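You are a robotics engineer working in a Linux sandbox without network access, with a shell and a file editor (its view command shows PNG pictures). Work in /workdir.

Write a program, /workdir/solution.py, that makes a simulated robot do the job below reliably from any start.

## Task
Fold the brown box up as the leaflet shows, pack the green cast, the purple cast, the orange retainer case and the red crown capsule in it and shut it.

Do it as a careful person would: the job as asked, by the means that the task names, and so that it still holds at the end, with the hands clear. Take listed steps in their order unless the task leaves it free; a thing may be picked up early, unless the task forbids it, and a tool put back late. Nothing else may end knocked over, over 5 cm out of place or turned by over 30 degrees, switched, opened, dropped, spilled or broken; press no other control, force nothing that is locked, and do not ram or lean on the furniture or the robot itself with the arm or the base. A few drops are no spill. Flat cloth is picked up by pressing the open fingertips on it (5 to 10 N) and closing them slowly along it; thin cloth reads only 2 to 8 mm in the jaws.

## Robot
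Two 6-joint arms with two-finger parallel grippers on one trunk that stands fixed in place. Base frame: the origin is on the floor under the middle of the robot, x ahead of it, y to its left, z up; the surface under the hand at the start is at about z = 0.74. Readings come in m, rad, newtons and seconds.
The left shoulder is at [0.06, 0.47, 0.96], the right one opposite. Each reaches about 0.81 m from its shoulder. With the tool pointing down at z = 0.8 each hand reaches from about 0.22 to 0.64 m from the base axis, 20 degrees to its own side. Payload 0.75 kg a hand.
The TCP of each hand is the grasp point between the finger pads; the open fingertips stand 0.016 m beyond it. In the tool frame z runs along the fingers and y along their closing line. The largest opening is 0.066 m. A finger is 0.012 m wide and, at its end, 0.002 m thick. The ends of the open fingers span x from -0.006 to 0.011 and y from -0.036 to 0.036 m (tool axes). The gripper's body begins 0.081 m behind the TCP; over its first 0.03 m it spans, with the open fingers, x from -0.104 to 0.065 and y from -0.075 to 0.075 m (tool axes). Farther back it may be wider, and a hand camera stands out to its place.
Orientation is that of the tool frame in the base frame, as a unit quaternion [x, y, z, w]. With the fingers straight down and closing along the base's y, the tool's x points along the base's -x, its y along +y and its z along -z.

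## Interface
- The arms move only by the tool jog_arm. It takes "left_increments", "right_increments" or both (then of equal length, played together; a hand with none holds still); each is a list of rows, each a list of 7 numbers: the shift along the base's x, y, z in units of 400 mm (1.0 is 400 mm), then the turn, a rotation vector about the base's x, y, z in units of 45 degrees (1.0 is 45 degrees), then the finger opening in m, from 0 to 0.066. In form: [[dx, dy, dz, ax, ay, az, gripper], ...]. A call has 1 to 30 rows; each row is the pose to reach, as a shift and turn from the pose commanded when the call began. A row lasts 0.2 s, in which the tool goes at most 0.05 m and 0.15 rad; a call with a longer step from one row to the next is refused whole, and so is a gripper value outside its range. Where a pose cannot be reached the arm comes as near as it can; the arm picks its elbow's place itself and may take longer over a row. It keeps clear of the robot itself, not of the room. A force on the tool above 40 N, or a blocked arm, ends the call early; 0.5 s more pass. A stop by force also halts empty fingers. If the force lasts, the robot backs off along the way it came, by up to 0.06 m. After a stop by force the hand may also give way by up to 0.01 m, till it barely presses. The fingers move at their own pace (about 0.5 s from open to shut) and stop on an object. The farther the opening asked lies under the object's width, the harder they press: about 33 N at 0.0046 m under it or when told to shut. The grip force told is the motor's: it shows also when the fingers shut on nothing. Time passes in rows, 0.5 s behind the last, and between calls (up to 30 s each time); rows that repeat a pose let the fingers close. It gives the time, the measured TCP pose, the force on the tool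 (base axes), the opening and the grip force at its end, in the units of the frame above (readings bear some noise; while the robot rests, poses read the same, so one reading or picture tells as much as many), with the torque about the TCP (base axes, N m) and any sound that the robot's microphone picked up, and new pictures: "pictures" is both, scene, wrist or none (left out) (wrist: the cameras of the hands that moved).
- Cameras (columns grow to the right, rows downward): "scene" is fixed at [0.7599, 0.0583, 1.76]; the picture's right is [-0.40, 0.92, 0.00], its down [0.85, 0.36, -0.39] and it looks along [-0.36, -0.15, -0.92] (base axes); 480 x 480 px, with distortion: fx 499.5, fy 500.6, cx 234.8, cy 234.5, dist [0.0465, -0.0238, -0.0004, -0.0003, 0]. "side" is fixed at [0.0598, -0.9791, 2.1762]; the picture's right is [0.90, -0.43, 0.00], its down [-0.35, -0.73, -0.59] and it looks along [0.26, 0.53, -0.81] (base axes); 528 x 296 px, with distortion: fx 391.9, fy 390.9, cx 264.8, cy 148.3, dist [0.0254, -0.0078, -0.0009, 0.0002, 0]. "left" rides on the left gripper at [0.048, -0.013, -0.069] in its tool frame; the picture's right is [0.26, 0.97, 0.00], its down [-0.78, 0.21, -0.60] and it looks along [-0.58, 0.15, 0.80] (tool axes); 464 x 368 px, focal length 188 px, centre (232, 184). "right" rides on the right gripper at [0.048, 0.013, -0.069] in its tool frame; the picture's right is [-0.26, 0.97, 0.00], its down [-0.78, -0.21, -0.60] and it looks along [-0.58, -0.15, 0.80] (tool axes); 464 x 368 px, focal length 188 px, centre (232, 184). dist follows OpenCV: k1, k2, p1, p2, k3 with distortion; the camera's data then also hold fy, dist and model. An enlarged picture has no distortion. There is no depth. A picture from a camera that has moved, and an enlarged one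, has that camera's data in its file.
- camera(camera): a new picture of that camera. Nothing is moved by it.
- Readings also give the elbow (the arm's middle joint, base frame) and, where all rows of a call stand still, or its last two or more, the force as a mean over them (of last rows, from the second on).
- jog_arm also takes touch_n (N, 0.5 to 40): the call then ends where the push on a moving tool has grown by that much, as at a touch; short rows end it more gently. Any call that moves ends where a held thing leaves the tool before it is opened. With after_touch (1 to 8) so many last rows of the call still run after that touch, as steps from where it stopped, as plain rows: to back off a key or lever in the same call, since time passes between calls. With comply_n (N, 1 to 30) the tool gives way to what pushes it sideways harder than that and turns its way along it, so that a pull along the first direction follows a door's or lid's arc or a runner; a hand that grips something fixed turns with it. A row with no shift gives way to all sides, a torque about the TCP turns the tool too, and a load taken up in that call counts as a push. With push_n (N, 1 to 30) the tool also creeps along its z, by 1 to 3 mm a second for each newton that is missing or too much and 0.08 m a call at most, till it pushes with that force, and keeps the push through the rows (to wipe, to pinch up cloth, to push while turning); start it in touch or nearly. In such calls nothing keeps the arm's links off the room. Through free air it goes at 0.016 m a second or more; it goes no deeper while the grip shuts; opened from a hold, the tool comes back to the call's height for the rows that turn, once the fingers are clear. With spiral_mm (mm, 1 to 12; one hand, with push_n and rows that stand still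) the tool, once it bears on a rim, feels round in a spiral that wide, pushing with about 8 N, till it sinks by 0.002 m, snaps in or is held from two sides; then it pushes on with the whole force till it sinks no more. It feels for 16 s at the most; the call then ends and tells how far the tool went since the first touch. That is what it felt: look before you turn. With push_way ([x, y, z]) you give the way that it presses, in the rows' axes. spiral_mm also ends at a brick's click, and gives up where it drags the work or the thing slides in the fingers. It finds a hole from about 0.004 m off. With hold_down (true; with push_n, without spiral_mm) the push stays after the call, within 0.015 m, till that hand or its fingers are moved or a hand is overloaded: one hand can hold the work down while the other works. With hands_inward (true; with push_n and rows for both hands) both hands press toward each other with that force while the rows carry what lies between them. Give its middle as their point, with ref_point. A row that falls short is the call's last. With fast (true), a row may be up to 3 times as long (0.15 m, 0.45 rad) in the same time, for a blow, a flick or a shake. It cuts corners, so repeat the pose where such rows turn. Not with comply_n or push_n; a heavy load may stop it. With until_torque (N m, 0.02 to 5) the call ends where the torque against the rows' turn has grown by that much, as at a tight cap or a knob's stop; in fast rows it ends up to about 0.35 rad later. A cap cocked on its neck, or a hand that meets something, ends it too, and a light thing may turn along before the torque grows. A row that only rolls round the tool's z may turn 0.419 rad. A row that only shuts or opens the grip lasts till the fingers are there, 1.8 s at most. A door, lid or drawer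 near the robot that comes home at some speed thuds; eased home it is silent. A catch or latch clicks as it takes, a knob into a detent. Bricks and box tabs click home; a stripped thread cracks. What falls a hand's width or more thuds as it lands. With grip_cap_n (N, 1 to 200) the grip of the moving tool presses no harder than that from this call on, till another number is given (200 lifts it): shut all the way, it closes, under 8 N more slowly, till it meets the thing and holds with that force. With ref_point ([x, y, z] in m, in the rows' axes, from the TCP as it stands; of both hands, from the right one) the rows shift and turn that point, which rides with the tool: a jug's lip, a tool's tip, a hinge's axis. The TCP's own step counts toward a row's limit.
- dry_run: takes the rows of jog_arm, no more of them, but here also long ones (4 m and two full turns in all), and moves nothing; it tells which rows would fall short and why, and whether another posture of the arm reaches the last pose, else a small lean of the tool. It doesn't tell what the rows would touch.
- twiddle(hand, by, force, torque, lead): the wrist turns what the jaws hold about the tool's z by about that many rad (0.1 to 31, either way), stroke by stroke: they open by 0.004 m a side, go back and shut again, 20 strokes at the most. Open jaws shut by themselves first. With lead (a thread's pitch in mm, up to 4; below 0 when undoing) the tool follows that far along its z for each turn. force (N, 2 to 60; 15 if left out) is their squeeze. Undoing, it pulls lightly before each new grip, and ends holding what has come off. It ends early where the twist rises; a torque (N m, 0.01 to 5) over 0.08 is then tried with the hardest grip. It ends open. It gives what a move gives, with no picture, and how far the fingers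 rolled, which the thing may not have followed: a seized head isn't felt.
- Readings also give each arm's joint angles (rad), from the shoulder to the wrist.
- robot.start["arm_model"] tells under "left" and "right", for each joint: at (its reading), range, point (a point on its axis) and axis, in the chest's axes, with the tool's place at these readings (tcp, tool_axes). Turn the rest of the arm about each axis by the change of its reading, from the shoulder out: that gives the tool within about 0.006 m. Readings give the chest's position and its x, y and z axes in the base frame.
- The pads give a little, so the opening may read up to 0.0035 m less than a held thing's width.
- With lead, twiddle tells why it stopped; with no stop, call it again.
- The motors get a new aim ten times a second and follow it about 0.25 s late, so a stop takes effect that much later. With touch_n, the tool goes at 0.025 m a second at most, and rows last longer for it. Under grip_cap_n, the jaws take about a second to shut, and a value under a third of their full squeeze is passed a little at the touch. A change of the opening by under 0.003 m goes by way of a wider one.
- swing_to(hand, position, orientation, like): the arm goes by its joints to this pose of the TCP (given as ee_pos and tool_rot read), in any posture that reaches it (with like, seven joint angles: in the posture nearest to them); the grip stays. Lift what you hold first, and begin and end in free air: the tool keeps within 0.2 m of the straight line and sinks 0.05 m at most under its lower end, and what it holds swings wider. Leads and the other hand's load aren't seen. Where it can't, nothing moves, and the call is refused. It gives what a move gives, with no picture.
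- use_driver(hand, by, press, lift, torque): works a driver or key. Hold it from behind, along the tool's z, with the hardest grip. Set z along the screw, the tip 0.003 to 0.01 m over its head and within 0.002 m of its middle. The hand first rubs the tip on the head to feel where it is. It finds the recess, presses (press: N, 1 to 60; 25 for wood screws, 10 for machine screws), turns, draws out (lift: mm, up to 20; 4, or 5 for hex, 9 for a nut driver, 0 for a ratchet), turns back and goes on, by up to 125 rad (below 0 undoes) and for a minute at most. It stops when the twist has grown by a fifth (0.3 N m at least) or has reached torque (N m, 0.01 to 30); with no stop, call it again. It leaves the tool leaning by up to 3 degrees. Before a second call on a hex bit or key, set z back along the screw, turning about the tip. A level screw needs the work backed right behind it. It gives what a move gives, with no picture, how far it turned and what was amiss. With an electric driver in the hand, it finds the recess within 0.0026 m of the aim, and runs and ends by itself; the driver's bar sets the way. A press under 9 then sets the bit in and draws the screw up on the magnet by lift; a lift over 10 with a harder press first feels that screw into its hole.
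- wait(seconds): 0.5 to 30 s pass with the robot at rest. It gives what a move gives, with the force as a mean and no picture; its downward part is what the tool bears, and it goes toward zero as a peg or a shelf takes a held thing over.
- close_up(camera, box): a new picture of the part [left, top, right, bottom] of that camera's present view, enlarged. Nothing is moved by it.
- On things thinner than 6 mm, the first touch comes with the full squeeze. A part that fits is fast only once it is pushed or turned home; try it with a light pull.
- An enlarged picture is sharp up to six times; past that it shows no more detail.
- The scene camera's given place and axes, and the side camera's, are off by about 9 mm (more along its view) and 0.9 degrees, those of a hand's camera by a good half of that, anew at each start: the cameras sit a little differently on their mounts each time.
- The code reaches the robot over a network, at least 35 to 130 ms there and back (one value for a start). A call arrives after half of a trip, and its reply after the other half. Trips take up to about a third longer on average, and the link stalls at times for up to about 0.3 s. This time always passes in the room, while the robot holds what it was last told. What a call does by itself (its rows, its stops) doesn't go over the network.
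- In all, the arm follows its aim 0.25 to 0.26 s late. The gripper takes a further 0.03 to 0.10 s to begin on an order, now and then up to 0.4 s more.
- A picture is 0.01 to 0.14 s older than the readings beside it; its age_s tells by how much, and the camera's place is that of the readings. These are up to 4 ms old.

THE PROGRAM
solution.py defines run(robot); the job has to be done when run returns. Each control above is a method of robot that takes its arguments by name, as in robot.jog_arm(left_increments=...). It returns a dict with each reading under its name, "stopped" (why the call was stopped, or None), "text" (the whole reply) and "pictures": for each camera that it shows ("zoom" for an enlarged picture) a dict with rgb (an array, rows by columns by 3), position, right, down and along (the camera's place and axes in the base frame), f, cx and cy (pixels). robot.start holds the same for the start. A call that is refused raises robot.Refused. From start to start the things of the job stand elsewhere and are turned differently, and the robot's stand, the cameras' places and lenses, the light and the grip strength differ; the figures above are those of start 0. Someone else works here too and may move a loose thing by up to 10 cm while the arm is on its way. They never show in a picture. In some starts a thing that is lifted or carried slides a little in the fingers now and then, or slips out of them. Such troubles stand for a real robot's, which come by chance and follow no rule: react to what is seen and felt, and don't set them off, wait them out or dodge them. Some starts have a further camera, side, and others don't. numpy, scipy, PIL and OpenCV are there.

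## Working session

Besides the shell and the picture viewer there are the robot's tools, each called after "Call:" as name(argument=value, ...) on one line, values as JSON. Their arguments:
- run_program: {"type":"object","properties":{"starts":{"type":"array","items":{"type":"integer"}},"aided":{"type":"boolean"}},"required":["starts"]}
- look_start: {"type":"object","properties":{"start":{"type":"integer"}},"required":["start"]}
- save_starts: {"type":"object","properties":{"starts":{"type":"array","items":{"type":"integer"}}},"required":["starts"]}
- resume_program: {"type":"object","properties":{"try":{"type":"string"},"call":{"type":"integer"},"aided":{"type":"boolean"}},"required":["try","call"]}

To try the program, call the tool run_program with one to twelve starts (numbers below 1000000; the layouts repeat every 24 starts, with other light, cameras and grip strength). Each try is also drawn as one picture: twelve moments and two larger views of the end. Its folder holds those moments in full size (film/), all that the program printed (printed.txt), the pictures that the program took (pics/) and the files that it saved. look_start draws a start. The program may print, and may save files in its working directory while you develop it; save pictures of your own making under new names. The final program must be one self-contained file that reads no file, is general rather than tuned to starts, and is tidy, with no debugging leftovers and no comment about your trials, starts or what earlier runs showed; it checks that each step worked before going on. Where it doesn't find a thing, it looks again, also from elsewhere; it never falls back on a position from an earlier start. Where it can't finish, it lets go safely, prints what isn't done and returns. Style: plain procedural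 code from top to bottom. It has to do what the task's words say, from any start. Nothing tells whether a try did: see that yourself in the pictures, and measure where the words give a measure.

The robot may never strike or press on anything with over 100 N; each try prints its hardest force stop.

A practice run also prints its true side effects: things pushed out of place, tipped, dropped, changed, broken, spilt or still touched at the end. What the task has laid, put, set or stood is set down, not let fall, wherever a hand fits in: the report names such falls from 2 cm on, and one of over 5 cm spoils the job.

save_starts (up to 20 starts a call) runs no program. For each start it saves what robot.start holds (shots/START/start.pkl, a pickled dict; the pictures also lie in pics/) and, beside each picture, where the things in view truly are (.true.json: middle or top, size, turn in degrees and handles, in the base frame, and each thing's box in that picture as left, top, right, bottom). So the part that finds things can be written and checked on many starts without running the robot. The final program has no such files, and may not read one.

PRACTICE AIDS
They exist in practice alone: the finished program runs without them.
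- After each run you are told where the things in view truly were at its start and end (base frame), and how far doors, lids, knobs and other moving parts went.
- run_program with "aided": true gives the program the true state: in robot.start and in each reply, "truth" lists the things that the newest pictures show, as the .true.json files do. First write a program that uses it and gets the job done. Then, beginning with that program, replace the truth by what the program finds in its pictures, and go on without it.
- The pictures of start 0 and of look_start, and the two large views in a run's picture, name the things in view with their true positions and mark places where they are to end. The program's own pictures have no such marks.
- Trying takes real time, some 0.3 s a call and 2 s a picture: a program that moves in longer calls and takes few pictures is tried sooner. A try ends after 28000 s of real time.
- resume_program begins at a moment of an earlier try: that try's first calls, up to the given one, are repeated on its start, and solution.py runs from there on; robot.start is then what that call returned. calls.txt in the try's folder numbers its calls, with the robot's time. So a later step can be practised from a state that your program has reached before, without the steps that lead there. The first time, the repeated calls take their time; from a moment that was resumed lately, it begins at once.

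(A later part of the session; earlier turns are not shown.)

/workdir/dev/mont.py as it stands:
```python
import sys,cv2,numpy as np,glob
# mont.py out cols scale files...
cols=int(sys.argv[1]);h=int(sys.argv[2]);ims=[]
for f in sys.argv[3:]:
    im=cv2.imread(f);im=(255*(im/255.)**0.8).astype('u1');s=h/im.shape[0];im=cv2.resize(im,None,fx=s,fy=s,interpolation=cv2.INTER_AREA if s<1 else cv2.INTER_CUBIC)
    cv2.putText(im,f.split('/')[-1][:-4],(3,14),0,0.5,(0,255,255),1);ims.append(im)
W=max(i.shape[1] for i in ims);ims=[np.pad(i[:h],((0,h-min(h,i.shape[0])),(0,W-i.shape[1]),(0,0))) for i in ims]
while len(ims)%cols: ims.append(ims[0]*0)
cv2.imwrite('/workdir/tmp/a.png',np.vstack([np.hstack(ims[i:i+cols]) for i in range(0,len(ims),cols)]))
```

```bash
cd /workdir && python3 dev/mont.py 4 320 $(for s in $(seq 171 182); do ls runs/087_start$s/pics/*_zoom.png | tail -1; done); for s in $(seq 171 182); do cmp solution.py runs/087_start$s/solution.py || echo differs $s; done; ls runs/087_start171; head -5 runs/087_start171/calls.txt; grep -n -i -E "stop|force|left the" runs/087_start171/calls.txt runs/087_start176/calls.txt runs/087_start179/calls.txt | cut -c1-260 | head -20
```

```text
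calls.txt
film
film.png
pics
printed.txt
solution.py
1 2.6 s swing_to
2 3.7 s swing_to
3 3.8 s camera
4 4.8 s close_up
5 8.1 s jog_arm
```

View /workdir/tmp/a.png

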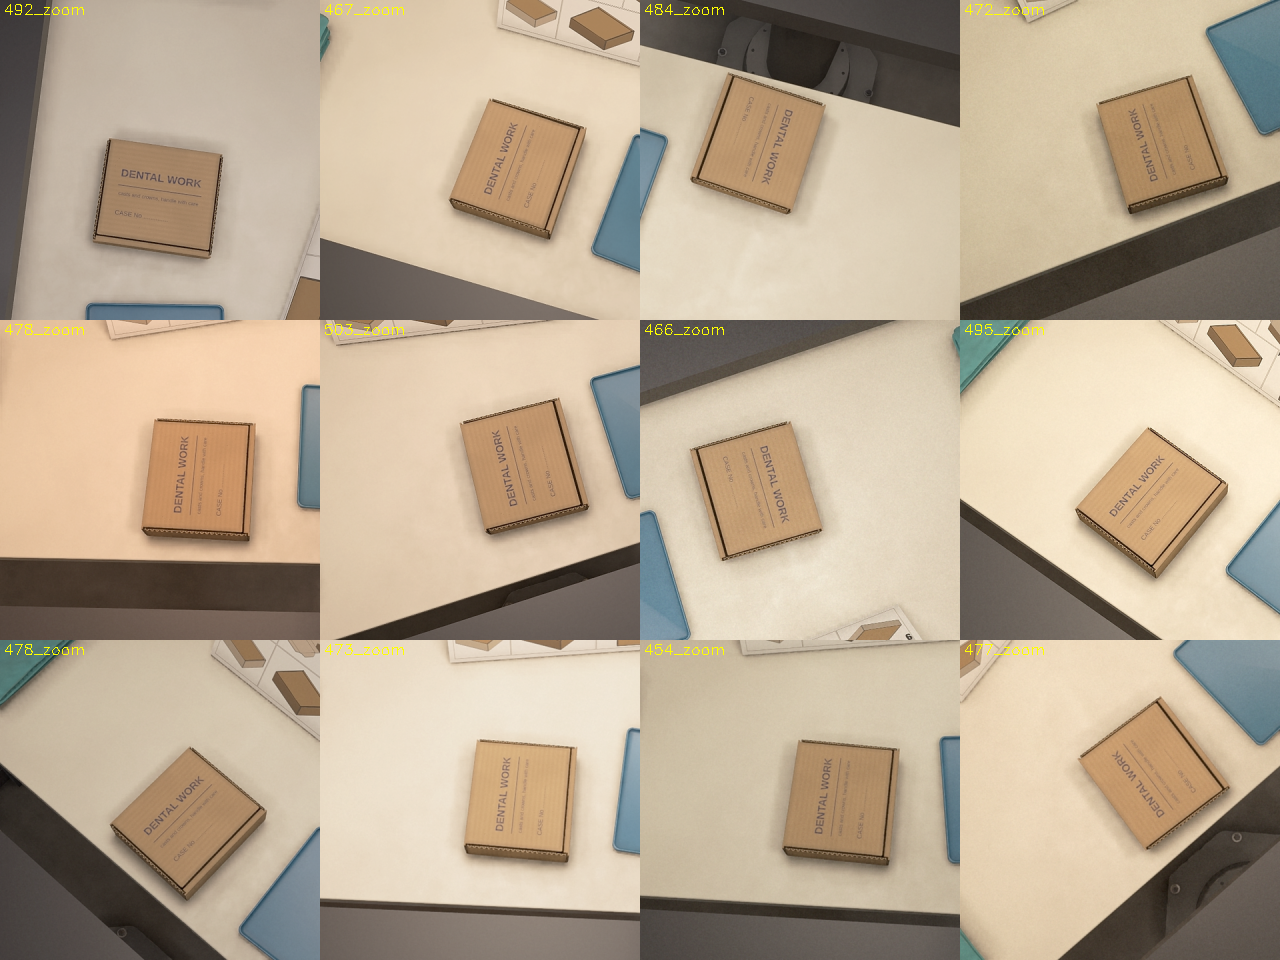

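View /workdir/runs/087_start176/film.png

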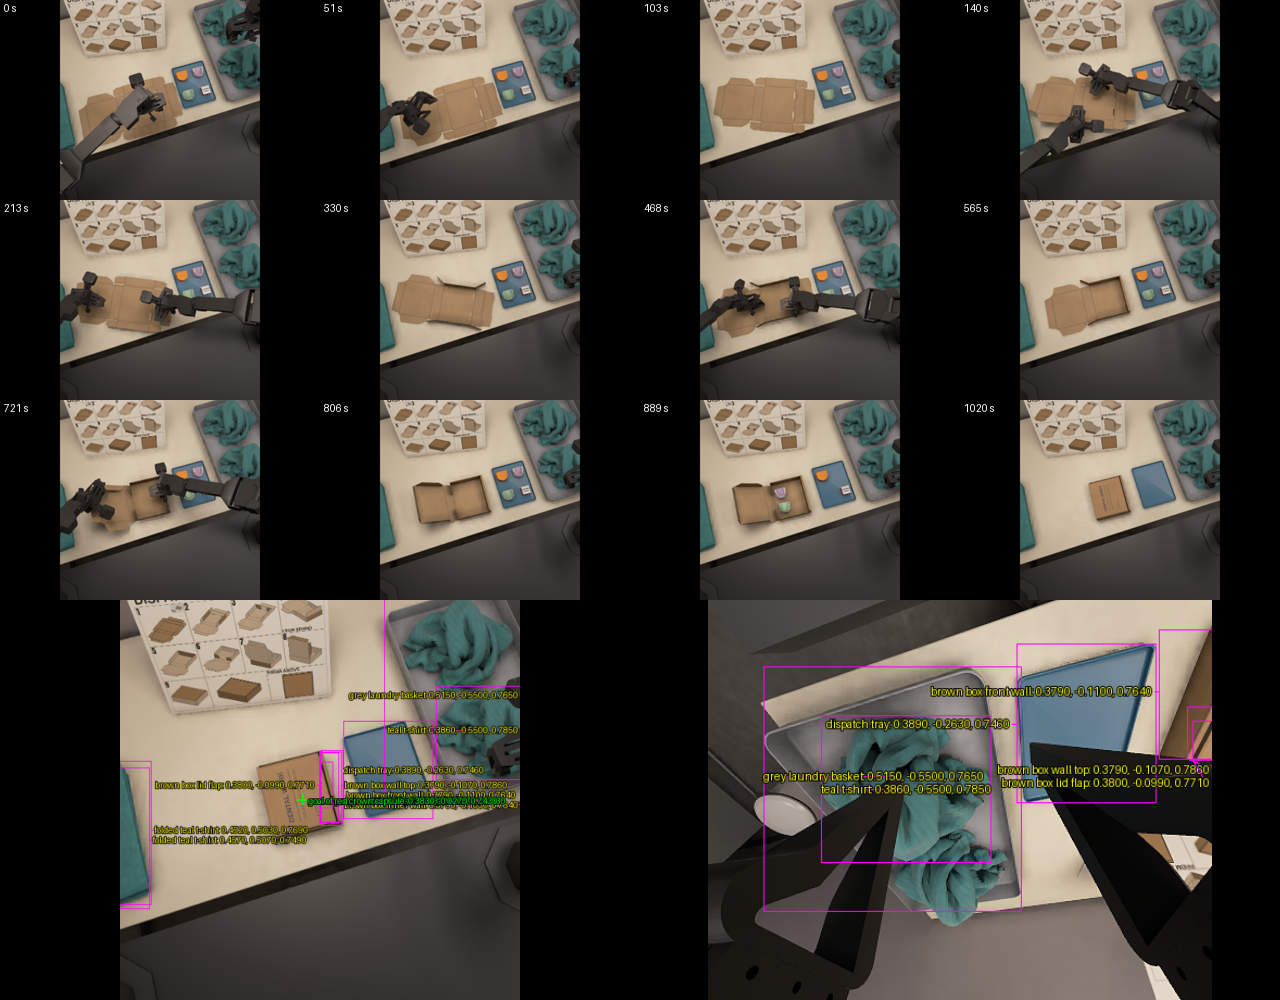

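```bash
cd /workdir && cmp solution.py bak/final_085.py && echo "identical to the tried build"; wc -l solution.py; head -22 solution.py; echo ---; grep -n -E "open\(|pickle|imwrite|imread|\.save|truth|json|import |print\(" solution.py; echo ---; grep -n -i -E "trial|debug|TODO|earlier run|start [0-9]|practice" solution.py; python3 -m pyflakes solution.py 2>/dev/null; python3 - <<'E'
import ast,re
s=open('/workdir/solution.py').read();t=ast.parse(s)
names=[n.name for n in t.body if isinstance(n,(ast.FunctionDef,ast.ClassDef))]+[x.id for n in t.body if isinstance(n,ast.Assign) for tg in n.targets for x in ast.walk(tg) if isinstance(x,ast.Name)]
print('unused:',[n for n in names if len(re.findall(r'\b'+n+r'\b',s))<2])
E
```

```text
identical to the tried build
1594 solution.py
"""Fold a flat mailer blank into a box, pack four dental items in it and shut it.

A model of the box's panels is fitted to the pictures; the same fit calibrates the arms and the cameras.
Each fold is made with one hand while the other holds the box, and is bent past its angle, as card springs back.
"""
import itertools

import cv2
import numpy as np
from scipy.optimize import least_squares
from scipy.spatial.transform import Rotation

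HANDS = ("left", "right")
OPEN = 0.066
TABLE = 0.74
UP = np.array([0.0, 0.0, 1.0])

# What the program knows at present: the robot, its last reply, both arms and the box.
now = {}


class Trouble(Exception):
---
6:import itertools
8:import cv2
9:import numpy as np
10:from scipy.optimize import least_squares
11:from scipy.spatial.transform import Rotation
1580:            print("Trying to %s: %s." % (title, trouble))
1593:            print("The %s hand is not parked: %s." % (hand, trouble))
1594:    print("Not done: %s." % ", ".join(step[0] for step in steps) if steps else "The box is packed and shut.")
---
unused: []
```

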